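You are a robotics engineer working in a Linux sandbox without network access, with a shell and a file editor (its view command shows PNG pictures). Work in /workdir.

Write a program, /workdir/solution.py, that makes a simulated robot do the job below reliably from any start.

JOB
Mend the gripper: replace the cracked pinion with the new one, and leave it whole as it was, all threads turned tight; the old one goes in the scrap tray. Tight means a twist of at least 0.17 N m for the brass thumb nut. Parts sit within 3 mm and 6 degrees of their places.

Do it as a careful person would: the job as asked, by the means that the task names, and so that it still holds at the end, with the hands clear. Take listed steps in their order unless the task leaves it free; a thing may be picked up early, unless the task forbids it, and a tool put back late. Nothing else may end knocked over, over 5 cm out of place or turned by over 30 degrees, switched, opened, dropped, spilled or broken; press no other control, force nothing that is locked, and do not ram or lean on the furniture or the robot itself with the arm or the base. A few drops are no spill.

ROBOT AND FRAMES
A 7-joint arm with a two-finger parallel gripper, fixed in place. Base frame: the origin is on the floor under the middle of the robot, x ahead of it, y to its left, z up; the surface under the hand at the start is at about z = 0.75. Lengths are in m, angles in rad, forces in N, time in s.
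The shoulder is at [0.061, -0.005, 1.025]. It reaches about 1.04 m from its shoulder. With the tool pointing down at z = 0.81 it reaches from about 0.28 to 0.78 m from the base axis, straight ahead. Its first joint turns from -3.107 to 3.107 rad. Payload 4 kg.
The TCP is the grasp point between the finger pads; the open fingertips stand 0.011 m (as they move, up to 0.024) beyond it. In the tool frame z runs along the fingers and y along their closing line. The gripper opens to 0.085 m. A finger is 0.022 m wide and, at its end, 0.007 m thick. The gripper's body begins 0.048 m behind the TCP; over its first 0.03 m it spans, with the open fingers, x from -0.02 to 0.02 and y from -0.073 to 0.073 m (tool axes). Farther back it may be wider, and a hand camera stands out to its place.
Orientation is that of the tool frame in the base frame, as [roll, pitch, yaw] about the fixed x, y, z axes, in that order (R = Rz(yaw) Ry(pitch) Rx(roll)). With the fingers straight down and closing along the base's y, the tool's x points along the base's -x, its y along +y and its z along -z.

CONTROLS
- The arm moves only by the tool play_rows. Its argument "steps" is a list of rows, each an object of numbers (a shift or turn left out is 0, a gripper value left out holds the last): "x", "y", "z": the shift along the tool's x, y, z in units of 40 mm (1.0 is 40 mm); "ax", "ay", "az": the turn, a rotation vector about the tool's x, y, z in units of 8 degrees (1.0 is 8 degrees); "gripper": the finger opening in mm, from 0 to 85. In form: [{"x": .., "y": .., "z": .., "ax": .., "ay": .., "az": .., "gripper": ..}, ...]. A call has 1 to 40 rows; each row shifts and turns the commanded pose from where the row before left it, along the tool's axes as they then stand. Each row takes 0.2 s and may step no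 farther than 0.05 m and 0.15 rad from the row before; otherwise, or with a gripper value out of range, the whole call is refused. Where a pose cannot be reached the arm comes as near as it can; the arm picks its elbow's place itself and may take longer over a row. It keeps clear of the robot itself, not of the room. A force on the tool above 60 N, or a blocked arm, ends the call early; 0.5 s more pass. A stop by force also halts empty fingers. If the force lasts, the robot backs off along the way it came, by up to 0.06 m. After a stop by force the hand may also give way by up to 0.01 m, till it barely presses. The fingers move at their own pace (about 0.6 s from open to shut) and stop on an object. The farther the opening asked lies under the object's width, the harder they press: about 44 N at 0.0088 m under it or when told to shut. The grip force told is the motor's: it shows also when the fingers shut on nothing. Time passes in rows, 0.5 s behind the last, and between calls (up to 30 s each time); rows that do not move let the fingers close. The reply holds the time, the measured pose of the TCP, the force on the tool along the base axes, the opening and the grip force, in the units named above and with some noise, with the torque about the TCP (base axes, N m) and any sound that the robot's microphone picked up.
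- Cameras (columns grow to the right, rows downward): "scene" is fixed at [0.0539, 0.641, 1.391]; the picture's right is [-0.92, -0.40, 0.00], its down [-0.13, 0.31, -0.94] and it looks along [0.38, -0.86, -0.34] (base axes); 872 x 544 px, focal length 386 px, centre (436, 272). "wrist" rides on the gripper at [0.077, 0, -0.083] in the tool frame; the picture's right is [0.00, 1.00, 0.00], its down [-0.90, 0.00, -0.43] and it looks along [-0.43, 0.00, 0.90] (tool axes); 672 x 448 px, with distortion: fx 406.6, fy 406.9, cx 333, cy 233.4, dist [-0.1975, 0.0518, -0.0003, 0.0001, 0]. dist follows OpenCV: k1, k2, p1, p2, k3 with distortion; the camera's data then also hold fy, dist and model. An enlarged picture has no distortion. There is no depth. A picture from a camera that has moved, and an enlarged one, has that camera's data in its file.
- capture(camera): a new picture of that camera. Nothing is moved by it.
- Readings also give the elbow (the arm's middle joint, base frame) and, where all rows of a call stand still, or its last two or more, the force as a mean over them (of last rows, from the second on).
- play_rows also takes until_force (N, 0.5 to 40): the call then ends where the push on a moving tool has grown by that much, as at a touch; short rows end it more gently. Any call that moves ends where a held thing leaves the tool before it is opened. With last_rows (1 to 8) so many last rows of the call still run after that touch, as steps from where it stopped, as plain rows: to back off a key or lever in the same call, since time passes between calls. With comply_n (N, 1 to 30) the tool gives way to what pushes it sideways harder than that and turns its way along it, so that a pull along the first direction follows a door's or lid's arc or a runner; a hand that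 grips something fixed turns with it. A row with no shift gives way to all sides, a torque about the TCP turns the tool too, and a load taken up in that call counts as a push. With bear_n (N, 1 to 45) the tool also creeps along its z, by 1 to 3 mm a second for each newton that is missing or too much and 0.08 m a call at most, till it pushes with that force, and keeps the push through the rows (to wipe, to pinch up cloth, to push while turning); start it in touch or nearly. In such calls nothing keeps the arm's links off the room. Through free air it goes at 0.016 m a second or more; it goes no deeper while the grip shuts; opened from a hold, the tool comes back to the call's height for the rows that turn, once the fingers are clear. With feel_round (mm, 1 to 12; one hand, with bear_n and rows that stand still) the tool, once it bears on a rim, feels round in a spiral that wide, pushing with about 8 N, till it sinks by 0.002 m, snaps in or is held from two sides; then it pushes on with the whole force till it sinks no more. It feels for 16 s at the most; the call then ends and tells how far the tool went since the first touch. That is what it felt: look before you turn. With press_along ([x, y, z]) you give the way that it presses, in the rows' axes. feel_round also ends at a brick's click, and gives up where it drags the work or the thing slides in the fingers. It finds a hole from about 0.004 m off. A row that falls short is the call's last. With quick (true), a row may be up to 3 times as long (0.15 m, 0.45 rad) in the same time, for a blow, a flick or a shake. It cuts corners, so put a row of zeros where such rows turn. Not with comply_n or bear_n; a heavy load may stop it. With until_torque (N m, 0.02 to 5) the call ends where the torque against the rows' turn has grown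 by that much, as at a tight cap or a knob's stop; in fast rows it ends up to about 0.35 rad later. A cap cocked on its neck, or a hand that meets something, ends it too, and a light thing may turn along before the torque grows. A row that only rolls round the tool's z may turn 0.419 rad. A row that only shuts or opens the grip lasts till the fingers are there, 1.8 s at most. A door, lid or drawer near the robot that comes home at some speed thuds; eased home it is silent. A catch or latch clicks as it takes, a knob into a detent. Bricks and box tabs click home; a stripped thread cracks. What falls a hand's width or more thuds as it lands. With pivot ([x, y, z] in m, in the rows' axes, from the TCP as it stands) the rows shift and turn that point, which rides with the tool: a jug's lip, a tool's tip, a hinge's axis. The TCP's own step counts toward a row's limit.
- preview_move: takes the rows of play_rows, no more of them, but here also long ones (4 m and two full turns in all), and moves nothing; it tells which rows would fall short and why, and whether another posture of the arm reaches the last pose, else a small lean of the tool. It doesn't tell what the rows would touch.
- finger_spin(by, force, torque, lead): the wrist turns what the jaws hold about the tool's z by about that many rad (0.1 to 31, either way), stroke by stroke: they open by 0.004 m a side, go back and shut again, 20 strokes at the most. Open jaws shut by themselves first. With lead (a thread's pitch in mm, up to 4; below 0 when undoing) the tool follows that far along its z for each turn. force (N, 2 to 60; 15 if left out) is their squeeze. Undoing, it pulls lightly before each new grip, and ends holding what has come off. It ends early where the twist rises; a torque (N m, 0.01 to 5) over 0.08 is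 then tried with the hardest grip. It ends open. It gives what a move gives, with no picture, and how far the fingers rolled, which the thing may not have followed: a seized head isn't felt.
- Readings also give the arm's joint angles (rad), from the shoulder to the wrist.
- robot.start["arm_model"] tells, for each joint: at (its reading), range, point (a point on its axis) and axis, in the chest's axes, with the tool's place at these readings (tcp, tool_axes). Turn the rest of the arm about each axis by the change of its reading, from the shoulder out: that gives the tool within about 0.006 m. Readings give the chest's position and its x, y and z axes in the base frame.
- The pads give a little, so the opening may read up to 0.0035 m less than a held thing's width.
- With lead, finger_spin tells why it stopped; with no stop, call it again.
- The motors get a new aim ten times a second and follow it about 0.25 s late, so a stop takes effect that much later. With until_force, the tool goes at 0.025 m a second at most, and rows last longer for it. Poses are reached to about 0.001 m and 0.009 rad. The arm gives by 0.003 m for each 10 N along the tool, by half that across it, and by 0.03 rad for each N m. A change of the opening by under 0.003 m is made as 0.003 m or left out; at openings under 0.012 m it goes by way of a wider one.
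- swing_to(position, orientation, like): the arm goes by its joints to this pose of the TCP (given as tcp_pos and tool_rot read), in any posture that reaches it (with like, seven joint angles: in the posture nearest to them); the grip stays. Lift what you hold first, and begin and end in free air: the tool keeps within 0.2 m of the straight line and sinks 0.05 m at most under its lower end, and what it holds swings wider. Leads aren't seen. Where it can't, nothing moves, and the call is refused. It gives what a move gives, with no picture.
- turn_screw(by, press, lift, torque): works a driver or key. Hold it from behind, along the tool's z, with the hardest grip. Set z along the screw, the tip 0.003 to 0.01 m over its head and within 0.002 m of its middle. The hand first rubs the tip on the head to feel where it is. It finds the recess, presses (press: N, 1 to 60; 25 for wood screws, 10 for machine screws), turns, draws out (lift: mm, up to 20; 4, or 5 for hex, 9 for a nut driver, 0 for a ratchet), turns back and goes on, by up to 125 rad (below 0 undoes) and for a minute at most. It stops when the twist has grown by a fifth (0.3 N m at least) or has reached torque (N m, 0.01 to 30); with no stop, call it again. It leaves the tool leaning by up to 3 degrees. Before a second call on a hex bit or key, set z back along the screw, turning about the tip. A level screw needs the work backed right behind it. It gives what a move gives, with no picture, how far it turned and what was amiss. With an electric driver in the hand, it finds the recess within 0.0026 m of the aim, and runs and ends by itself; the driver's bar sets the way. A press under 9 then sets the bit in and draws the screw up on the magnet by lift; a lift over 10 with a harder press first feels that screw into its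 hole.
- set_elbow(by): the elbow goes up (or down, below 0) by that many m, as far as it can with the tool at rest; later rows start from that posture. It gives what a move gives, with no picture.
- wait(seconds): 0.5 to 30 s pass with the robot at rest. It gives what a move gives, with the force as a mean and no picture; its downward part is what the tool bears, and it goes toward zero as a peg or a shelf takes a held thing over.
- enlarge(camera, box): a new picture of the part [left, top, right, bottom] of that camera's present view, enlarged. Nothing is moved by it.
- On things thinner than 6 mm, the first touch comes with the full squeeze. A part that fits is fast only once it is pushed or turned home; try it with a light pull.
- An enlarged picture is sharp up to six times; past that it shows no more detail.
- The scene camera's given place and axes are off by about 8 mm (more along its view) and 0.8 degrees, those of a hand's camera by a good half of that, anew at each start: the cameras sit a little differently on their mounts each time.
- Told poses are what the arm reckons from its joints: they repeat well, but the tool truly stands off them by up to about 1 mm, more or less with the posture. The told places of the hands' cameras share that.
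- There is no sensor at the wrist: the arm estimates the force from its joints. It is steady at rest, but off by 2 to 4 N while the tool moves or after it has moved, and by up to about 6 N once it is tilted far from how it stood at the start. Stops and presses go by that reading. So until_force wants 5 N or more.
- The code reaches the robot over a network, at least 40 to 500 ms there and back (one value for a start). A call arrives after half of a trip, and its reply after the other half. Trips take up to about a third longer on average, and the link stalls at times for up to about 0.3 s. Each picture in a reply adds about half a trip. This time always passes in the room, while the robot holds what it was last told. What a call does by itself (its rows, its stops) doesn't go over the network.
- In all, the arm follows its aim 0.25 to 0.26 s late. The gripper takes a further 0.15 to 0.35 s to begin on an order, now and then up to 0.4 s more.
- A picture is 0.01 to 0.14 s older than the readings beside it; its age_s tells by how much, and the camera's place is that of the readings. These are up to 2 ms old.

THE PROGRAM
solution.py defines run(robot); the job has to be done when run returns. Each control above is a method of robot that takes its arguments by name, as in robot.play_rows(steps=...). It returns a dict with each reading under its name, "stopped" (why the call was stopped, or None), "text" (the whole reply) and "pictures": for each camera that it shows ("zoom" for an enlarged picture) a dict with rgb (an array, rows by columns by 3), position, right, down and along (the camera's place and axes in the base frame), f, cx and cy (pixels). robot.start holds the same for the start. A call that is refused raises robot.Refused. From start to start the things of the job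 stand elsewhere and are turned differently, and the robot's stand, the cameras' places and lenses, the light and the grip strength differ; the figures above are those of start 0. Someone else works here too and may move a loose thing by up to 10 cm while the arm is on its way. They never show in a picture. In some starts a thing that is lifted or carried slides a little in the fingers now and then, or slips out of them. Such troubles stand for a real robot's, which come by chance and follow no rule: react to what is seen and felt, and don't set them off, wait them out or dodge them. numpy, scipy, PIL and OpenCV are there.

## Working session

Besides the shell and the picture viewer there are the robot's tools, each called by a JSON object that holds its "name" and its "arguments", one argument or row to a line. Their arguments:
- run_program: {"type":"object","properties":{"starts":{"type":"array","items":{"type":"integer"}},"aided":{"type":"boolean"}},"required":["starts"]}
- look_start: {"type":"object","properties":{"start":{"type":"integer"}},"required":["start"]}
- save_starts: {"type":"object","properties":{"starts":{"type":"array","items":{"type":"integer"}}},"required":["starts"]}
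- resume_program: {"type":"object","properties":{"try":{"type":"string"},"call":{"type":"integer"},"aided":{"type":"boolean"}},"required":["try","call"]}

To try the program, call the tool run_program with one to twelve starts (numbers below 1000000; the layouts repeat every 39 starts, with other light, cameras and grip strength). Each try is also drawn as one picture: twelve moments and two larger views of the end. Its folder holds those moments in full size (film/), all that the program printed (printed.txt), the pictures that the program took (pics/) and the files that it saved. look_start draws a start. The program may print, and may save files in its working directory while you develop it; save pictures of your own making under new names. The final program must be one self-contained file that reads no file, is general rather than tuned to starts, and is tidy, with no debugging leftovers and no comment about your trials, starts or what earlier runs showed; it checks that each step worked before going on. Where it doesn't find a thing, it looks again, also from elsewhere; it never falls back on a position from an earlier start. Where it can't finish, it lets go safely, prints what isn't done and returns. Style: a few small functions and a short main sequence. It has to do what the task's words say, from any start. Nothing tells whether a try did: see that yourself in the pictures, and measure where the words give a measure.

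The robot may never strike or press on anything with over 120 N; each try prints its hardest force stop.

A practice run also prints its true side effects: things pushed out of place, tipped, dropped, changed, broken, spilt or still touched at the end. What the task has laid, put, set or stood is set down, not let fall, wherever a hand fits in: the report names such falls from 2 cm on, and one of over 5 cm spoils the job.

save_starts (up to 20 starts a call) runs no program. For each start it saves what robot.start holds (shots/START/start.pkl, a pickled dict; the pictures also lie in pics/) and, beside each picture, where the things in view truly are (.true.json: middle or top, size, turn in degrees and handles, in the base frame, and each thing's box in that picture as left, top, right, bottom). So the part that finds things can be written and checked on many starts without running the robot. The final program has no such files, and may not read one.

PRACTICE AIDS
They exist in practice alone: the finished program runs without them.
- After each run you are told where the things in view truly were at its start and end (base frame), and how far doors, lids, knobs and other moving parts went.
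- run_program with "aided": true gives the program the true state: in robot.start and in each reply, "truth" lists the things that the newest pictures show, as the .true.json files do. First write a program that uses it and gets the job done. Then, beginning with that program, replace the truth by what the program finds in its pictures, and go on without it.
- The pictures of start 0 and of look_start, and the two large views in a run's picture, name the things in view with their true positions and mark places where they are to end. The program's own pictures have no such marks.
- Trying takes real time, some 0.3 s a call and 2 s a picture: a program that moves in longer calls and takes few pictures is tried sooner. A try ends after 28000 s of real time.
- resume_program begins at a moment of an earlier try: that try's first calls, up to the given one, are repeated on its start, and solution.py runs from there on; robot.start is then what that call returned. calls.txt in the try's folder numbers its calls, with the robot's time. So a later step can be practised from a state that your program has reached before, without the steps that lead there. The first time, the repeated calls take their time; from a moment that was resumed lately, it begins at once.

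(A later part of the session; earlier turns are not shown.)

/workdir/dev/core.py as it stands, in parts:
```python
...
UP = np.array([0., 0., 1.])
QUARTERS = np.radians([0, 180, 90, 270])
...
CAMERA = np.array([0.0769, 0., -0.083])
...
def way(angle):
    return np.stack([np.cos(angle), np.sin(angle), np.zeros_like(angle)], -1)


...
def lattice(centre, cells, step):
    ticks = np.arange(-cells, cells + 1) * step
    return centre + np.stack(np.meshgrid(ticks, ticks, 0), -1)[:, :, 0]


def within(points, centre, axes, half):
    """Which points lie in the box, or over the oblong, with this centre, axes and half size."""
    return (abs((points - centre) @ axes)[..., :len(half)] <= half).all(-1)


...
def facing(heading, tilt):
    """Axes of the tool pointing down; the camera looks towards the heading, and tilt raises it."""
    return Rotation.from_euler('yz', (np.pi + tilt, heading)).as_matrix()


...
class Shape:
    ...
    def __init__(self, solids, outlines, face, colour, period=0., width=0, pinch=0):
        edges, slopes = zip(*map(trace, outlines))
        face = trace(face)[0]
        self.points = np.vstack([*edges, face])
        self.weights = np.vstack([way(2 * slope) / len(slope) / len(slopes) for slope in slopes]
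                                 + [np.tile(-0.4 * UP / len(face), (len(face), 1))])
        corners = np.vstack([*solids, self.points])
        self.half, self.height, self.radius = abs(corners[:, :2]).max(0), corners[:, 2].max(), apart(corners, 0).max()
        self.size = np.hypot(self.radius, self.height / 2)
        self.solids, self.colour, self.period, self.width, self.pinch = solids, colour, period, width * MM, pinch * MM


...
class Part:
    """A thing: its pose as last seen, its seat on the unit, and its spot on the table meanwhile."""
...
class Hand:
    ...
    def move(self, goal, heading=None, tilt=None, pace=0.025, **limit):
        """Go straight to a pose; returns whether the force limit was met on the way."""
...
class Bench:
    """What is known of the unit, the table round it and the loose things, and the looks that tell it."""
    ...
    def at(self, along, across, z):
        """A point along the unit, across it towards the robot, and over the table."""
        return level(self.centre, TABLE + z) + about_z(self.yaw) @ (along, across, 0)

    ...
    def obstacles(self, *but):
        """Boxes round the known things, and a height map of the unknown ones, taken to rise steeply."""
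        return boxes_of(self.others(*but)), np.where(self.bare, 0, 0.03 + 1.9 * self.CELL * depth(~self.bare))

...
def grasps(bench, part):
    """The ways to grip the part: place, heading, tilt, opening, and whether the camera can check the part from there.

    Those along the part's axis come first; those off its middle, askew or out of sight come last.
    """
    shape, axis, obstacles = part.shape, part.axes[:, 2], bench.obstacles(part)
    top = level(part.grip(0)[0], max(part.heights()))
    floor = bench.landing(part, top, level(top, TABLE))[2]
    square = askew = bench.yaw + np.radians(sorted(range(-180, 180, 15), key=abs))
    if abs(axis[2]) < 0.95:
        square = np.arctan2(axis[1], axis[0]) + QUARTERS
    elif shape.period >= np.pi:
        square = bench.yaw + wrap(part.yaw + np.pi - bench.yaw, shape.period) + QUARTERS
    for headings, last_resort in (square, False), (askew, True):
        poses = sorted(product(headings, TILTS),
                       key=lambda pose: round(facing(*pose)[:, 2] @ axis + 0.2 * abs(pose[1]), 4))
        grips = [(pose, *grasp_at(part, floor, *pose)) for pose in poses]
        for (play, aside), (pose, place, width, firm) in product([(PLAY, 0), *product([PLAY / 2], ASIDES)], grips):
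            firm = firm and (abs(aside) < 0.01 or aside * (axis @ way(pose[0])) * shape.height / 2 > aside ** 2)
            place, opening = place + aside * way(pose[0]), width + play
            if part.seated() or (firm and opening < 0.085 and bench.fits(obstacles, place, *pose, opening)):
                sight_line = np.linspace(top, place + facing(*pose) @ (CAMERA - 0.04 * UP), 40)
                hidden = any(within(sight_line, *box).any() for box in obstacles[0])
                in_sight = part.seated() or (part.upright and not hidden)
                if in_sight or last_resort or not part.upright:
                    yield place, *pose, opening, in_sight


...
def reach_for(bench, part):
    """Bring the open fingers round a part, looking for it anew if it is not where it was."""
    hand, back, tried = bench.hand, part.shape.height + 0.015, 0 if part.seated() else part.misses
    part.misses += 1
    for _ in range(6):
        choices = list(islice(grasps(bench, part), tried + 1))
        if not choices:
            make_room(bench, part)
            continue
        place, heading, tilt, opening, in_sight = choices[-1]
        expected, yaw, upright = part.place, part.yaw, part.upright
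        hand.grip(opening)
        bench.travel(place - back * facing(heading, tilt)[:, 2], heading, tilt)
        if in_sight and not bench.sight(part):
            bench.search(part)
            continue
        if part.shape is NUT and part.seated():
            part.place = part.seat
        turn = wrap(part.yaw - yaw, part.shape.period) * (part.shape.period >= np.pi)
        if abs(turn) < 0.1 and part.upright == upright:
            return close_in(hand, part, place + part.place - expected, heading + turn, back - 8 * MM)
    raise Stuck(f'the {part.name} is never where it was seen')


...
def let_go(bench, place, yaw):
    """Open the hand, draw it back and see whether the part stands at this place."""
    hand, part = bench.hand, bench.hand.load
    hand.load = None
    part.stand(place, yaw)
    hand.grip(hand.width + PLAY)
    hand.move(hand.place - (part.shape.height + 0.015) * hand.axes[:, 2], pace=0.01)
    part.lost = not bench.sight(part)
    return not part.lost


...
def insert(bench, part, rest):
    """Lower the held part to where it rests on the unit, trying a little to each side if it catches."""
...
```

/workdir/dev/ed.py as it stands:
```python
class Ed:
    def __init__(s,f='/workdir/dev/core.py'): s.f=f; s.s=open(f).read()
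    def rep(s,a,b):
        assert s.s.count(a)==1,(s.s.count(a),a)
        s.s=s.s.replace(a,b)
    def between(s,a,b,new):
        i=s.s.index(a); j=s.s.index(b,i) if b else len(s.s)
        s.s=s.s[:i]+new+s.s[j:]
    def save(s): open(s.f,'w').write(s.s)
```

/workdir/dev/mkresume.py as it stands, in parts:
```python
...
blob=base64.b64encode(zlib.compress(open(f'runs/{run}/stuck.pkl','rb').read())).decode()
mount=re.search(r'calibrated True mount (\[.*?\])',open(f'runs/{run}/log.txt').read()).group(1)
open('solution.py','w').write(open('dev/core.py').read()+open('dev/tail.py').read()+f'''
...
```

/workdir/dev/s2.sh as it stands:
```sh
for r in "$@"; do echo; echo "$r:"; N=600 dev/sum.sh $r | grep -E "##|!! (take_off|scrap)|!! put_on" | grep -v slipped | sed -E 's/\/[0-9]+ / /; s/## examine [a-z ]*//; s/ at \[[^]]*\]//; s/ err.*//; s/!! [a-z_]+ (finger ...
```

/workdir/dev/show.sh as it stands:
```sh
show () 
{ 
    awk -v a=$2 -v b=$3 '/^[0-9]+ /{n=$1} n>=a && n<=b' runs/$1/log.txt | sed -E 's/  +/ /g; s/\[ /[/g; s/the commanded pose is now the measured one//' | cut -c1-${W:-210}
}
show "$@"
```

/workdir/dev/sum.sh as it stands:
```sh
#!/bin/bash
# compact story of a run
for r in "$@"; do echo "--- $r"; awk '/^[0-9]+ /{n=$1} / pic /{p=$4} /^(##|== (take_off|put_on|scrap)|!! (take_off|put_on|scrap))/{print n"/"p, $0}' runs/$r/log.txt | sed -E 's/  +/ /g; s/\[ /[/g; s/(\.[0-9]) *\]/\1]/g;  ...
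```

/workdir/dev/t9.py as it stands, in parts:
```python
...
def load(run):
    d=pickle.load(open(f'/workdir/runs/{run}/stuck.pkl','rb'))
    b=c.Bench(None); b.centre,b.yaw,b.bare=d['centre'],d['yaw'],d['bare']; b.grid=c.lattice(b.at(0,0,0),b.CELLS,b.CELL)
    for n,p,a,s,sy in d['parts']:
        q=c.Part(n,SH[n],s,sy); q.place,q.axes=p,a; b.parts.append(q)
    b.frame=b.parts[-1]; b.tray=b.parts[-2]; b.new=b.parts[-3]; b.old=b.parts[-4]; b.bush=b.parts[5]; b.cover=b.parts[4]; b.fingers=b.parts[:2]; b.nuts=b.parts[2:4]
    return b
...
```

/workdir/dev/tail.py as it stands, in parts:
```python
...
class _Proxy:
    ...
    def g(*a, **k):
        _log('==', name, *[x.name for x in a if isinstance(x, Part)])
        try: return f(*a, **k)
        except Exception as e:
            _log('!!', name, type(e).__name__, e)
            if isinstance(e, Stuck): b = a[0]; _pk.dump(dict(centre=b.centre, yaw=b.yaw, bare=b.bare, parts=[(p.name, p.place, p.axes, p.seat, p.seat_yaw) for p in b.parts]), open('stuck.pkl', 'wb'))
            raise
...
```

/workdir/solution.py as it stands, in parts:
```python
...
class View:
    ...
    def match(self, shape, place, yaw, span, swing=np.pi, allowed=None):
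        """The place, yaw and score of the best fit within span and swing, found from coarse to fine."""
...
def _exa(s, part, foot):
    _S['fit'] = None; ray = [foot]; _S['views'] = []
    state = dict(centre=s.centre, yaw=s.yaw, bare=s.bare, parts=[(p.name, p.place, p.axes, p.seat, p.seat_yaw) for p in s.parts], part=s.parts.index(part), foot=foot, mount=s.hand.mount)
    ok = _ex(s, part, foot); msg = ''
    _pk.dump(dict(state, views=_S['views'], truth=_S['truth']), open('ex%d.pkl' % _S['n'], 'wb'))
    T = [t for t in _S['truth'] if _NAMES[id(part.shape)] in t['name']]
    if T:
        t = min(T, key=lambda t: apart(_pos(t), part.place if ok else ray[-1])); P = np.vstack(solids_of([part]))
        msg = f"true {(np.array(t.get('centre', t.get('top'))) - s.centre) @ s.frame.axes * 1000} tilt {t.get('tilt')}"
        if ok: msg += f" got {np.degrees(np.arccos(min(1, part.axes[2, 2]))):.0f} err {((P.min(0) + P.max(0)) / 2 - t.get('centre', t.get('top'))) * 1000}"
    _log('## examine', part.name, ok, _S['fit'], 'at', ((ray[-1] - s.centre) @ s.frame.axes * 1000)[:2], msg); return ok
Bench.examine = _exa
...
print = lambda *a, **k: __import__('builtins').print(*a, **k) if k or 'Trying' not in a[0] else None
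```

{"name": "run_program", "arguments": {
  "starts": [26,27,28,29,31,33,34,35,23,24,25,12],
  "aided": true
}}

```text
start 26: the program ran to its end; ended at 1295 s after 596 calls; force stops 0; side effects: none; picture: runs/037_start26/film.png
truly, at the start (base frame, m): new pinion middle [0.456, -0.42, 0.761], turned -26.0 degrees; gripper cover middle [0.647, -0.35, 0.834], turned -135.0 degrees; gripper finger middle [0.621, -0.376, 0.861], turned -135.0 degrees; brass thumb nut middle [0.704, -0.294, 0.832], turned -135.0 degrees; gripper finger middle [0.673, -0.324, 0.861], turned 45.0 degrees; brass thumb nut middle [0.59, -0.407, 0.832], turned -135.0 degrees; scrap tray top [0.362, -0.561, 0.754], turned -131.0 degrees
truly, at the end (base frame, m): jaw rack middle [0.634, -0.35, 0.823], turned -135.0 degrees; jaw rack middle [0.659, -0.351, 0.823], turned 45.0 degrees; new pinion middle [0.456, -0.42, 0.761], turned -26.0 degrees; brass bush middle [0.647, -0.35, 0.837], turned -135.0 degrees; gripper cover middle [0.603, -0.161, 0.765], turned -133.0 degrees; gripper finger middle [0.456, -0.254, 0.762], turned -131.0 degrees; brass thumb nut middle [0.687, -0.16, 0.757], turned -146.0 degrees; gripper finger middle [0.551, -0.197, 0.763], turned 56.0 degrees; brass thumb nut middle [0.527, -0.471, 0.757], turned 49.0 degrees; cracked pinion middle [0.647, -0.35, 0.82], turned -135.0 degrees; scrap tray top [0.362, -0.561, 0.754], turned -131.0 degrees
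The gripper is not mended: it went wrong too often with the cover.

start 27: the program ran to its end; ended at 2012 s after 794 calls; force stops 0; side effects: none; picture: runs/037_start27/film.png
truly, at the start (base frame, m): jaw rack middle [0.599, -0.385, 0.823], turned -135.0 degrees; new pinion middle [0.705, -0.265, 0.761], turned 66.0 degrees; gripper cover middle [0.612, -0.385, 0.834], turned -135.0 degrees; gripper finger middle [0.585, -0.412, 0.861], turned -135.0 degrees; brass thumb nut middle [0.668, -0.329, 0.832], turned -135.0 degrees; gripper finger middle [0.638, -0.359, 0.861], turned 45.0 degrees; brass thumb nut middle [0.555, -0.442, 0.832], turned -135.0 degrees; scrap tray top [0.483, -0.585, 0.754], turned -167.0 degrees; scrap tray middle [0.483, -0.585, 0.763], turned -167.0 degrees
truly, at the end (base frame, m): jaw rack middle [0.599, -0.385, 0.823], turned -135.0 degrees; gripper cover middle [0.613, -0.385, 0.834], turned -135.0 degrees; gripper finger middle [0.585, -0.412, 0.861], turned -135.0 degrees; brass thumb nut middle [0.668, -0.329, 0.832], turned 65.0 degrees; gripper finger middle [0.637, -0.359, 0.861], turned 45.0 degrees; brass thumb nut middle [0.555, -0.442, 0.832], turned -4.0 degrees; cracked pinion middle [0.484, -0.584, 0.765], turned -134.0 degrees; scrap tray top [0.483, -0.585, 0.754], turned -167.0 degrees; leaflet middle [0.744, -0.634, 0.883], turned -141.0 degrees; scrap tray middle [0.483, -0.585, 0.763], turned -167.0 degrees
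The gripper is mended.

start 28: the program ran to its end; ended at 1766 s after 704 calls; force stops 0; side effects: none; picture: runs/037_start28/film.png
truly, at the start (base frame, m): new pinion middle [0.698, -0.122, 0.761], turned 102.0 degrees; gripper cover middle [0.647, -0.279, 0.834], turned -135.0 degrees; gripper finger middle [0.621, -0.305, 0.861], turned -135.0 degrees; brass thumb nut middle [0.704, -0.223, 0.832], turned -135.0 degrees; gripper finger middle [0.673, -0.253, 0.861], turned 45.0 degrees; brass thumb nut middle [0.59, -0.336, 0.832], turned -135.0 degrees; scrap tray top [0.398, -0.447, 0.754], turned -98.0 degrees
truly, at the end (base frame, m): jaw rack middle [0.634, -0.279, 0.823], turned -135.0 degrees; gripper cover middle [0.648, -0.279, 0.834], turned -135.0 degrees; gripper finger middle [0.62, -0.306, 0.861], turned -135.0 degrees; brass thumb nut middle [0.704, -0.223, 0.832], turned -176.0 degrees; gripper finger middle [0.673, -0.253, 0.861], turned 45.0 degrees; brass thumb nut middle [0.59, -0.336, 0.832], turned -178.0 degrees; cracked pinion middle [0.399, -0.447, 0.765], turned -142.0 degrees; scrap tray top [0.398, -0.447, 0.754], turned -98.0 degrees; leaflet middle [0.8, -0.46, 0.883], turned -130.0 degrees; scrap tray middle [0.398, -0.447, 0.763], turned -98.0 degrees
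The gripper is mended.

start 29: the program ran to its end; ended at 1256 s after 609 calls; force stops 0; side effects: none; picture: runs/037_start29/film.png
truly, at the start (base frame, m): jaw rack middle [0.528, -0.314, 0.823], turned -135.0 degrees; new pinion middle [0.375, -0.385, 0.761], turned -56.0 degrees; gripper cover middle [0.541, -0.315, 0.834], turned -135.0 degrees; gripper finger middle [0.515, -0.341, 0.861], turned -135.0 degrees; brass thumb nut middle [0.597, -0.258, 0.832], turned -135.0 degrees; gripper finger middle [0.567, -0.289, 0.861], turned 45.0 degrees; brass thumb nut middle [0.484, -0.371, 0.832], turned -135.0 degrees; scrap tray top [0.243, -0.492, 0.754], turned -143.0 degrees; scrap tray middle [0.243, -0.492, 0.763], turned -143.0 degrees
truly, at the end (base frame, m): jaw rack middle [0.528, -0.314, 0.823], turned -135.0 degrees; jaw rack middle [0.554, -0.316, 0.823], turned 45.0 degrees; new pinion middle [0.541, -0.315, 0.82], turned -75.0 degrees; brass bush middle [0.556, -0.216, 0.756], turned -143.0 degrees; gripper cover middle [0.411, -0.134, 0.765], turned -135.0 degrees; gripper finger middle [0.401, -0.284, 0.785], turned -135.0 degrees; brass thumb nut middle [0.532, -0.166, 0.757], turned -149.0 degrees; gripper finger middle [0.631, -0.166, 0.785], turned 45.0 degrees; brass thumb nut middle [0.411, -0.465, 0.757], turned 90.0 degrees; cracked pinion middle [0.245, -0.492, 0.765], turned -136.0 degrees; scrap tray top [0.243, -0.492, 0.754], turned -143.0 degrees; leaflet middle [0.691, -0.528, 0.883], turned -125.0 degrees
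The gripper is not mended: the bush is never where it was seen.

start 31: the program ran to its end; ended at 2054 s after 910 calls; force stops 0; side effects: none; picture: runs/037_start31/film.png
truly, at the start (base frame, m): new pinion middle [0.348, -0.587, 0.761], turned 99.0 degrees; gripper cover middle [0.576, -0.421, 0.834], turned -135.0 degrees; gripper finger middle [0.55, -0.447, 0.861], turned -135.0 degrees; brass thumb nut middle [0.633, -0.364, 0.832], turned -135.0 degrees; gripper finger middle [0.602, -0.395, 0.861], turned 45.0 degrees; brass thumb nut middle [0.52, -0.477, 0.832], turned -135.0 degrees; scrap tray top [0.486, -0.523, 0.754], turned 120.0 degrees; scrap tray middle [0.486, -0.523, 0.763], turned 120.0 degrees
truly, at the end (base frame, m): jaw rack middle [0.563, -0.42, 0.823], turned -135.0 degrees; gripper cover middle [0.576, -0.42, 0.834], turned -135.0 degrees; gripper finger middle [0.55, -0.447, 0.861], turned -135.0 degrees; brass thumb nut middle [0.633, -0.364, 0.832], turned 50.0 degrees; gripper finger middle [0.603, -0.395, 0.861], turned 45.0 degrees; brass thumb nut middle [0.52, -0.477, 0.832], turned -143.0 degrees; cracked pinion middle [0.486, -0.523, 0.765], turned -134.0 degrees; scrap tray top [0.486, -0.523, 0.754], turned 120.0 degrees; scrap tray middle [0.486, -0.523, 0.763], turned 120.0 degrees; leaflet middle [0.72, -0.673, 0.883], turned -133.0 degrees
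The gripper is mended.

start 33: the program ran to its end; ended at 824 s after 425 calls; force stops 0; side effects: none; picture: runs/037_start33/film.png
truly, at the start (base frame, m): jaw rack middle [0.528, -0.385, 0.823], turned -135.0 degrees; new pinion middle [0.444, -0.509, 0.761], turned -144.0 degrees; gripper cover middle [0.541, -0.385, 0.834], turned -135.0 degrees; gripper finger middle [0.515, -0.412, 0.861], turned -135.0 degrees; brass thumb nut middle [0.597, -0.329, 0.832], turned -135.0 degrees; gripper finger middle [0.567, -0.359, 0.861], turned 45.0 degrees; brass thumb nut middle [0.484, -0.442, 0.832], turned -135.0 degrees; scrap tray top [0.324, -0.395, 0.754], turned -125.0 degrees; scrap tray middle [0.324, -0.395, 0.763], turned -125.0 degrees
truly, at the end (base frame, m): jaw rack middle [0.528, -0.385, 0.823], turned -135.0 degrees; jaw rack middle [0.553, -0.386, 0.823], turned 45.0 degrees; new pinion middle [0.504, -0.428, 0.835], turned 124.0 degrees; brass bush middle [0.651, -0.255, 0.756], turned -135.0 degrees; gripper cover middle [0.31, -0.616, 0.765], turned -135.0 degrees; gripper finger middle [0.431, -0.316, 0.785], turned -135.0 degrees; brass thumb nut middle [0.592, -0.196, 0.757], turned 44.0 degrees; gripper finger middle [0.511, -0.247, 0.785], turned 45.0 degrees; brass thumb nut middle [0.362, -0.266, 0.757], turned 31.0 degrees; cracked pinion middle [0.327, -0.395, 0.765], turned -135.0 degrees; scrap tray top [0.324, -0.395, 0.754], turned -125.0 degrees; leaflet middle [0.655, -0.538, 0.883], turned -126.0 degrees
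The gripper is not mended: the new pinion was not found.

start 34: the program ran to its end; ended at 1063 s after 503 calls; force stops 0; side effects: none; picture: runs/037_start34/film.png
truly, at the start (base frame, m): new pinion middle [0.458, -0.248, 0.761], turned 86.0 degrees; gripper cover middle [0.541, -0.385, 0.834], turned -135.0 degrees; gripper finger middle [0.515, -0.412, 0.861], turned -135.0 degrees; brass thumb nut middle [0.597, -0.329, 0.832], turned -135.0 degrees; gripper finger middle [0.567, -0.359, 0.861], turned 45.0 degrees; brass thumb nut middle [0.484, -0.442, 0.832], turned -135.0 degrees; scrap tray top [0.372, -0.341, 0.754], turned 37.0 degrees
truly, at the end (base frame, m): jaw rack middle [0.478, -0.266, 0.767], turned -135.0 degrees; jaw rack middle [0.557, -0.383, 0.823], turned 45.0 degrees; new pinion middle [0.541, -0.386, 0.82], turned 100.0 degrees; brass bush middle [0.504, -0.405, 0.815], turned -100.0 degrees; gripper cover middle [0.411, -0.136, 0.765], turned -135.0 degrees; gripper finger middle [0.392, -0.476, 0.785], turned -135.0 degrees; brass thumb nut middle [0.661, -0.266, 0.757], turned 65.0 degrees; gripper finger middle [0.561, -0.225, 0.785], turned 46.0 degrees; brass thumb nut middle [0.321, -0.525, 0.757], turned 48.0 degrees; cracked pinion middle [0.372, -0.343, 0.765], turned -135.0 degrees; scrap tray top [0.372, -0.341, 0.754], turned 37.0 degrees; scrap tray middle [0.372, -0.341, 0.763], turned 37.0 degrees
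The gripper is not mended: the hand cannot get at the bush.

start 35: the program ran to its end; ended at 943 s after 402 calls; force stops 0; side effects: none; picture: runs/037_start35/film.png
truly, at the start (base frame, m): new pinion middle [0.418, -0.517, 0.761], turned 78.0 degrees; gripper cover middle [0.505, -0.421, 0.834], turned -135.0 degrees; gripper finger middle [0.479, -0.447, 0.861], turned -135.0 degrees; brass thumb nut middle [0.562, -0.364, 0.832], turned -135.0 degrees; gripper finger middle [0.532, -0.395, 0.861], turned 45.0 degrees; brass thumb nut middle [0.449, -0.477, 0.832], turned -135.0 degrees; scrap tray top [0.199, -0.628, 0.754], turned -160.0 degrees
truly, at the end (base frame, m): jaw rack middle [0.494, -0.421, 0.823], turned -135.0 degrees; jaw rack middle [0.517, -0.421, 0.823], turned 45.0 degrees; new pinion middle [0.418, -0.517, 0.761], turned 78.0 degrees; brass bush middle [0.505, -0.421, 0.837], turned -135.0 degrees; gripper cover middle [0.436, -0.358, 0.765], turned -139.0 degrees; gripper finger middle [0.282, -0.315, 0.762], turned -129.0 degrees; brass thumb nut middle [0.625, -0.301, 0.757], turned 108.0 degrees; gripper finger middle [0.459, -0.266, 0.785], turned 139.0 degrees; brass thumb nut middle [0.336, -0.481, 0.757], turned -44.0 degrees; cracked pinion middle [0.505, -0.421, 0.82], turned -135.0 degrees; scrap tray top [0.199, -0.628, 0.754], turned -160.0 degrees; scrap tray middle [0.199, -0.628, 0.763], turned -160.0 degrees
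The gripper is not mended: the hand cannot get at the finger.

start 23: the program ran to its end; ended at 1852 s after 761 calls; force stops 0; side effects: none; picture: runs/037_start23/film.png
truly, at the start (base frame, m): new pinion middle [0.401, -0.391, 0.761], turned 114.0 degrees; gripper cover middle [0.612, -0.385, 0.834], turned -135.0 degrees; gripper finger middle [0.585, -0.412, 0.861], turned -135.0 degrees; brass thumb nut middle [0.668, -0.329, 0.832], turned -135.0 degrees; gripper finger middle [0.638, -0.359, 0.861], turned 45.0 degrees; brass thumb nut middle [0.555, -0.442, 0.832], turned -135.0 degrees; scrap tray top [0.46, -0.613, 0.754], turned -100.0 degrees
truly, at the end (base frame, m): jaw rack middle [0.599, -0.385, 0.823], turned -135.0 degrees; gripper cover middle [0.613, -0.385, 0.834], turned -135.0 degrees; gripper finger middle [0.585, -0.412, 0.861], turned -135.0 degrees; brass thumb nut middle [0.668, -0.329, 0.832], turned 12.0 degrees; gripper finger middle [0.638, -0.36, 0.861], turned 45.0 degrees; brass thumb nut middle [0.555, -0.442, 0.832], turned -132.0 degrees; cracked pinion middle [0.461, -0.604, 0.765], turned -138.0 degrees; scrap tray top [0.46, -0.613, 0.754], turned -100.0 degrees; leaflet middle [0.806, -0.516, 0.883], turned -131.0 degrees; scrap tray middle [0.46, -0.613, 0.763], turned -100.0 degrees
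The gripper is mended.

start 24: the program ran to its end; ended at 2235 s after 978 calls; force stops 0; side effects: none; picture: runs/037_start24/film.png
truly, at the start (base frame, m): new pinion middle [0.342, -0.499, 0.761], turned -23.0 degrees; gripper cover middle [0.576, -0.421, 0.834], turned -135.0 degrees; gripper finger middle [0.55, -0.447, 0.861], turned -135.0 degrees; brass thumb nut middle [0.633, -0.364, 0.832], turned -135.0 degrees; gripper finger middle [0.602, -0.395, 0.861], turned 45.0 degrees; brass thumb nut middle [0.52, -0.477, 0.832], turned -135.0 degrees; scrap tray top [0.367, -0.677, 0.754], turned -101.0 degrees; scrap tray middle [0.367, -0.677, 0.763], turned -101.0 degrees
truly, at the end (base frame, m): jaw rack middle [0.564, -0.421, 0.823], turned -135.0 degrees; gripper cover middle [0.577, -0.421, 0.834], turned -135.0 degrees; gripper finger middle [0.55, -0.448, 0.861], turned -135.0 degrees; brass thumb nut middle [0.633, -0.364, 0.832], turned -34.0 degrees; gripper finger middle [0.603, -0.395, 0.861], turned 45.0 degrees; brass thumb nut middle [0.52, -0.477, 0.832], turned -174.0 degrees; cracked pinion middle [0.364, -0.657, 0.765], turned -132.0 degrees; scrap tray top [0.367, -0.677, 0.754], turned -101.0 degrees; leaflet middle [0.792, -0.605, 0.883], turned -129.0 degrees; scrap tray middle [0.367, -0.677, 0.763], turned -101.0 degrees
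The gripper is mended.

start 25: the program ran to its end; ended at 1776 s after 849 calls; force stops 0; side effects: none; picture: runs/037_start25/film.png
truly, at the start (base frame, m): new pinion middle [0.508, -0.269, 0.761], turned 50.0 degrees; gripper cover middle [0.541, -0.385, 0.834], turned -135.0 degrees; gripper finger middle [0.515, -0.412, 0.861], turned -135.0 degrees; brass thumb nut middle [0.597, -0.329, 0.832], turned -135.0 degrees; gripper finger middle [0.567, -0.359, 0.861], turned 45.0 degrees; brass thumb nut middle [0.484, -0.442, 0.832], turned -135.0 degrees; scrap tray top [0.365, -0.485, 0.754], turned 145.0 degrees
truly, at the end (base frame, m): jaw rack middle [0.529, -0.385, 0.823], turned -135.0 degrees; gripper cover middle [0.542, -0.385, 0.834], turned -136.0 degrees; gripper finger middle [0.515, -0.412, 0.861], turned -135.0 degrees; brass thumb nut middle [0.597, -0.329, 0.832], turned -146.0 degrees; gripper finger middle [0.567, -0.359, 0.861], turned 45.0 degrees; brass thumb nut middle [0.484, -0.442, 0.832], turned 2.0 degrees; cracked pinion middle [0.366, -0.486, 0.765], turned -135.0 degrees; scrap tray top [0.365, -0.485, 0.754], turned 145.0 degrees; scrap tray middle [0.365, -0.485, 0.763], turned 145.0 degrees; leaflet middle [0.628, -0.651, 0.883], turned -139.0 degrees
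The gripper is mended.

start 12: the program ran to its end; ended at 1948 s after 931 calls; force stops 0; side effects: none; picture: runs/037_start12/film.png
truly, at the start (base frame, m): new pinion middle [0.32, -0.423, 0.761], turned -26.0 degrees; gripper cover middle [0.541, -0.385, 0.834], turned -135.0 degrees; gripper finger middle [0.515, -0.412, 0.861], turned -135.0 degrees; brass thumb nut middle [0.598, -0.329, 0.832], turned -135.0 degrees; gripper finger middle [0.567, -0.359, 0.861], turned 45.0 degrees; brass thumb nut middle [0.484, -0.442, 0.832], turned -135.0 degrees; scrap tray top [0.253, -0.608, 0.754], turned -115.0 degrees
truly, at the end (base frame, m): jaw rack middle [0.528, -0.386, 0.823], turned -135.0 degrees; gripper cover middle [0.542, -0.386, 0.834], turned -135.0 degrees; gripper finger middle [0.514, -0.412, 0.861], turned -135.0 degrees; brass thumb nut middle [0.598, -0.329, 0.832], turned -153.0 degrees; gripper finger middle [0.567, -0.359, 0.861], turned 45.0 degrees; brass thumb nut middle [0.484, -0.442, 0.832], turned 28.0 degrees; cracked pinion middle [0.255, -0.609, 0.765], turned 114.0 degrees; scrap tray top [0.253, -0.608, 0.754], turned -115.0 degrees; leaflet middle [0.701, -0.599, 0.883], turned -141.0 degrees; scrap tray middle [0.253, -0.608, 0.763], turned -115.0 degrees
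The gripper is mended.
```

```bash
cd /workdir; grep -c DROP runs/037_*/log.txt | tr '\n' ' ' | sed 's/runs\/037_start//g; s/\/log.txt//g'; dev/s2.sh 037_start26 037_start29 037_start33 037_start34 037_start35
```

```text
12:8 23:7 24:8 25:9 26:3 27:8 28:6 29:6 31:7 33:4 34:4 35:4 
037_start26:
140 DROP thumb nut|160 True 0.92 [120 35 7. ] 0 got 0|209 DROP thumb nut|231 True 0.82 [-80 -0.3 88 ] 0 got 0|282 DROP cover|301 True 0.76 [2.9 158 16 ] 178 got 176|324 does not stand|342 True 0.84 [-254 194 15 ] 180 got 174|363 does not stand|379 True 0.82 [234 218 15 ] 180 got 179|401 does not stand|417 True 0.91 [-328 198 15 ] 180 got 178|437 does not stand|453 True 0.83 [83 203 15 ] 178 got 171|476 does not stand|492 True 0.78 [-82 203 15 ] 178 got 179|502 hand met somet|519 True 0.81 [-89 203 15 ] 179 got 178|529 hand met somet|545 True 0.82 [-94 202 15 ] 179 got 178|554 hand met somet|570 True 0.81 [-95 202 15 ] 179 got 179|595 does not stand|
037_start29:
105 DROP finger|125 True 0.56 [78 121 35 ] 0 got 0|173 DROP thumb nut|195 True 0.91 [80 1.3 88 ] 0 got 0|260 DROP thumb nut|283 True 0.87 [-79 1.4 88 ] 0 got 0|354 DROP bush|374 True 0.95 [-155 154 6. ] 0 got 0|419 DROP cracked pinion|439 True 0.82 [-137 35 11 ] 0 got 0|504 True 0.82 [-127 54 11 ] 0 got 0|535 DROP bush|554 True 0.94 [80 60 6. ] 0 got 0|608 Stuck the bush|
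037_start33:
140 DROP thumb nut|160 True 0.94 [168 14 7. ] 0 got 0|214 DROP thumb nut|234 True 0.94 [-233 19 7. ] 0 got 0|277 DROP cover|296 True 0.85 [107 193 15 ] 0 got 0|384 DROP new pinion|406 False -0.06 [-55 -3.6 85 ] 97|
037_start34:
129 DROP thumb nut|152 True 0.91 [78 -0.1 88 ] 0 got 0|222 DROP thumb nut|243 True 0.95 [-201 -7.2 7. ] 0 got 0|297 DROP bush|316 True 0.94 [195 64 6. ] 0 got 0|408 DROP bush|427 True 0.86 [-25 14 75 ] 0 got 0|442 was not grippe|459 True 0.89 [-22 10 75 ] 9 got 0|496 True 0.89 [-41 11 65 ] 0 got 0|502 Stuck the hand|
037_start35:
100 DROP finger|119 True 0.93 [78 171 12 ] 95 got 92|142 does not stand|158 True 0.89 [205 42 12 ] 95 got 93|212 DROP thumb nut|233 True 0.91 [80 -0.5 88 ] 0 got 0|299 DROP thumb nut|322 True 0.91 [-79 -0.5 88 ] 0 got 0|373 DROP cover|392 True 0.74 [-4.8 92 15 ] 180 got 175|401 Stuck the hand|
```

```bash
cd /workdir && python3 - <<'E'
import re,glob,collections,os
n=collections.Counter(); real=[]
for f in sorted(glob.glob('runs/0[1-3]*/log.txt')):
    L=open(f).read().split('\n'); harness='DROP' in open(os.path.dirname(f)+'/solution.py').read()
    for i,l in enumerate(L):
        if l.startswith('## DROP cover'):
            for m in L[i:i+90]:
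                if m.startswith('## examine cover') and 'tilt' in m:
                    t=m.split('tilt ')[1].split()[0]; n['flip' if t!='None' and float(t)>100 else 'lean' if t!='None' and float(t)>8 else 'flat']+=1; break
        if not harness and re.match(r'!! (take_off|put_on|scrap).*slipped',l):
            ex=[m for m in L[i:i+70] if m.startswith('## examine')]
            real.append((f[5:17],l[3:].replace('Mishap the ','')[:30],re.sub(r'.* at ','',ex[0])[:16] if ex else '-'))
print(n)
for r in real: print(*r)
E
W=140 dev/show.sh 037_start29 554 609 | grep -E "match|==|!!|enl|capt" | head -24
```

```text
Counter({'flat': 9, 'flip': 3})
016_start1/l put_on thumb nut slipped out o -
016_start10/ put_on thumb nut slipped out o -
016_start22/ take_off thumb nut slipped out -
016_start9/l take_off thumb nut slipped out -
025_start61/ put_on cover slipped [ -0.3 221.4] 
025_start61/ put_on finger slipped [-21.6  77. ] 
027_start61/ take_off finger slipped [-24.1  82.6] tr
027_start61/ put_on finger slipped [-24.1  82.6] tr
031_start21/ take_off bush slipped [199.8  16.9] tr
033_start130 take_off thumb nut slipped [171.5 -36.3] 
033_start144 put_on cover slipped [ -0.6 227.6] 
033_start145 put_on finger slipped [-45.9 124.3] 
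033_start145 take_off finger slipped [-96.7 206.5] 
033_start145 put_on finger slipped [-96.7 206.5] 
033_start152 take_off cover slipped [  2.8 226.2] 
036_start160 take_off thumb nut slipped [182.2   0.7] 
036_start160 take_off thumb nut slipped [188.3  11.6] 
036_start168 take_off finger slipped [ 39.1 133.3] 
036_start196 put_on cover slipped [ 35.5 236.6] 
554 enlarge pic 103 [257.0, 180.0, 409.0, 281.0]
== put_on bush
== pick bush
558 enlarge pic 104 [268.0, 219.0, 405.0, 311.0]
 match bush score 0.13 [556. -217.1 750. ] -0.0 moved [-0.1 0.2] span 5 grain 0.08 err [0.1 -0.5 0.1] 0.0
562 capture pic 105 
 match bush score 0.86 [556.5 -217. 750. ] -0.0 moved [0.4 0.3] span 200 grain 0.99 err [-0.1 -0.2 -0.2] 0.0
 match bush score 0.87 [556.5 -217. 750. ] -0.0 moved [-0. -0.] span 18 grain 0.99 err [-0.1 -0.2 -0.2] 0.0
563 enlarge pic 106 [277.0, 195.0, 389.0, 270.0]
 match bush score 0.91 [555.9 -217.1 750. ] -0.0 moved [-0.6 -0.1] span 5 grain 0.17 err [-0.8 -0.3 -0.2] 0.0
567 enlarge pic 107 [268.0, 219.0, 405.0, 311.0]
 match bush score 0.15 [555.8 -217.1 750. ] -0.0 moved [-0. -0.] span 5 grain 0.08 err [-0.2 -0.4 0.1] 0.0
571 capture pic 108 
 match bush score 0.87 [556.5 -216.8 750. ] -0.0 moved [0.6 0.2] span 200 grain 0.99 err [0.1 -0.3 -0.2] 0.0
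 match bush score 0.87 [556.6 -216.8 750. ] -0.0 moved [0.1 -0. ] span 18 grain 0.99 err [0.2 -0.3 -0.2] 0.0
572 enlarge pic 109 [277.0, 194.0, 389.0, 269.0]
 match bush score 0.92 [555.9 -217. 750. ] -0.0 moved [-0.7 -0.1] span 5 grain 0.17 err [-0.5 -0.4 -0.2] 0.0
576 enlarge pic 110 [267.0, 220.0, 404.0, 311.0]
 match bush score 0.13 [556.1 -217.1 750. ] -0.0 moved [0.2 -0.1] span 5 grain 0.08 err [-0.2 -0.5 -0. ] 0.0
580 capture pic 111 
 match bush score 0.87 [556.6 -217. 750. ] -0.0 moved [0.8 -0.1] span 200 grain 0.99 err [0.1 -0.4 -0.2] 0.0
 match bush score 0.87 [556.7 -217. 750. ] -0.0 moved [0.1 0. ] span 18 grain 0.99 err [0.2 -0.3 -0.2] 0.0
581 enlarge pic 112 [277.0, 194.0, 389.0, 268.0]
 match bush score 0.91 [555.9 -217.1 750. ] -0.0 moved [-0.8 -0.1] span 5 grain 0.17 err [-0.5 -0.4 -0.2] 0.0
```

```bash
cd /workdir && sed -n 351,364p runs/036_start163/log.txt | grep -E "match|pic" | sed -E 's/  +/ /g' | cut -c1-110; P=$(sed -n 351p runs/036_start163/log.txt | awk '{print $4}'); python3 dev/util.py 3 0.6 037_start29:104,106 036_start163:$P
```

```text
285 enlarge pic 52 [255.0, 240.0, 394.0, 333.0]
 match bush score 0.13 [582. -85.6 750. ] -0.0 moved [ 1.7 -0.6] span 5 grain 0.08 
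289 capture pic 53 
 match bush score 0.87 [660.3 -35.8 750. ] -0.0 moved [80. 49.3] span 200 grain 0.99 
 match bush score 0.88 [660.3 -35.7 750. ] -0.0 moved [0. 0.] span 18 grain 0.99 
290 enlarge pic 54 [206.0, 129.0, 318.0, 203.0]
 match bush score 0.94 [659.9 -36. 750. ] -0.0 moved [-0.5 -0.3] span 5 grain 0.17 
294 enlarge pic 55 [254.0, 239.0, 394.0, 332.0]
```

View /tmp/a.png

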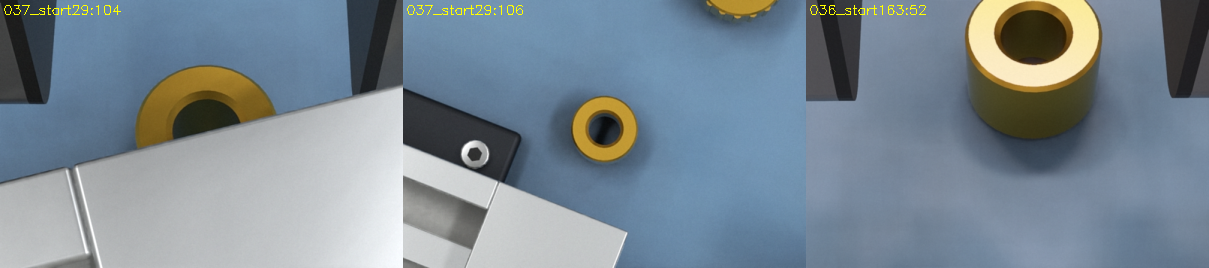

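```bash
cd /workdir && python3 - <<'E'
import sys; sys.path.insert(0,'dev')
from ed import Ed
e=Ed()
e.rep("""                sight_line = np.linspace(top, place + facing(*pose) @ (CAMERA - 0.04 * UP), 40)
                hidden = any(within(sight_line, *box).any() for box in obstacles[0])
""","""                eye = place + facing(*pose) @ (CAMERA - shape.standoff * UP)
                sight_lines = np.linspace(top + shape.width / 2 * way(QUARTERS), eye, 40)
                hidden = any(within(sight_lines, *box).any() for box in obstacles[0])
""")
e.rep("""        self.size = np.hypot(self.radius, self.height / 2)
""","""        self.size, self.standoff = np.hypot(self.radius, self.height / 2), self.height + 0.015
""")
e.rep("hand, back, tried = bench.hand, part.shape.height + 0.015, 0","hand, back, tried = bench.hand, part.shape.standoff, 0")
e.rep("hand.move(hand.place - (part.shape.height + 0.015) * hand.axes[:, 2], pace=0.01)","hand.move(hand.place - part.shape.standoff * hand.axes[:, 2], pace=0.01)")
e.save()
E
cat > dev/t13.py <<'E'
import sys,pickle; sys.path.insert(0,'/workdir/dev')
import numpy as np, importlib
from itertools import islice
d=pickle.load(open('/workdir/runs/037_start29/stuck.pkl','rb'))
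for mod in 'core_036','core':
    c=importlib.import_module(mod)
    SH={'finger':c.FINGER,'thumb nut':c.NUT,'cover':c.COVER,'bush':c.BUSH,'cracked pinion':c.OLD_PINION,'new pinion':c.NEW_PINION,'scrap tray':c.TRAY,'frame':c.FRAME}
    b=c.Bench(None); b.centre,b.yaw,b.bare=d['centre'],d['yaw'],d['bare']; b.grid=c.lattice(b.at(0,0,0),b.CELLS,b.CELL)
    for n,p,a,s,y in d['parts']:
        q=c.Part(n,SH[n],s,y); q.place,q.axes=p,a; b.parts.append(q)
    b.frame=b.parts[-1]
    print(mod,[(q.name,[(round(np.degrees(g[1]-b.yaw)),g[2],bool(g[4])) for g in islice(c.grasps(b,q),1)]) for q in b.parts[:8]])
E
python3 dev/t13.py
```

```text
core_036 [('finger', [(-180, 0, True)]), ('finger', [(0, 0, True)]), ('thumb nut', [(0, 0, True)]), ('thumb nut', [(0, 0, True)]), ('cover', [(0, 0, True)]), ('bush', [(75, 0.12, True)]), ('cracked pinion', [(0, 0, True)]), ('new pinion', [(0, 0, True)])]
core [('finger', [(-180, 0, True)]), ('finger', [(0, 0, True)]), ('thumb nut', [(0, 0, True)]), ('thumb nut', [(0, 0, True)]), ('cover', [(0, 0, True)]), ('bush', [(-105, -0.12, True)]), ('cracked pinion', [(0, 0, True)]), ('new pinion', [(0, 0, True)])]
```

```bash
cd /workdir && cp dev/core.py solution.py && cp dev/core.py dev/core_038.py && grep -n -i -E "open\(|pickle|truth|debug|TODO|start [0-9]|trial" solution.py; grep -n "print(" solution.py; awk 'length>120' solution.py | wc -l
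```

```text
1067:            print(f'Trying again: {mishap}.')
1081:        print('The gripper is mended.')
1083:        print(f'The gripper is not mended: {trouble}.')
0
```

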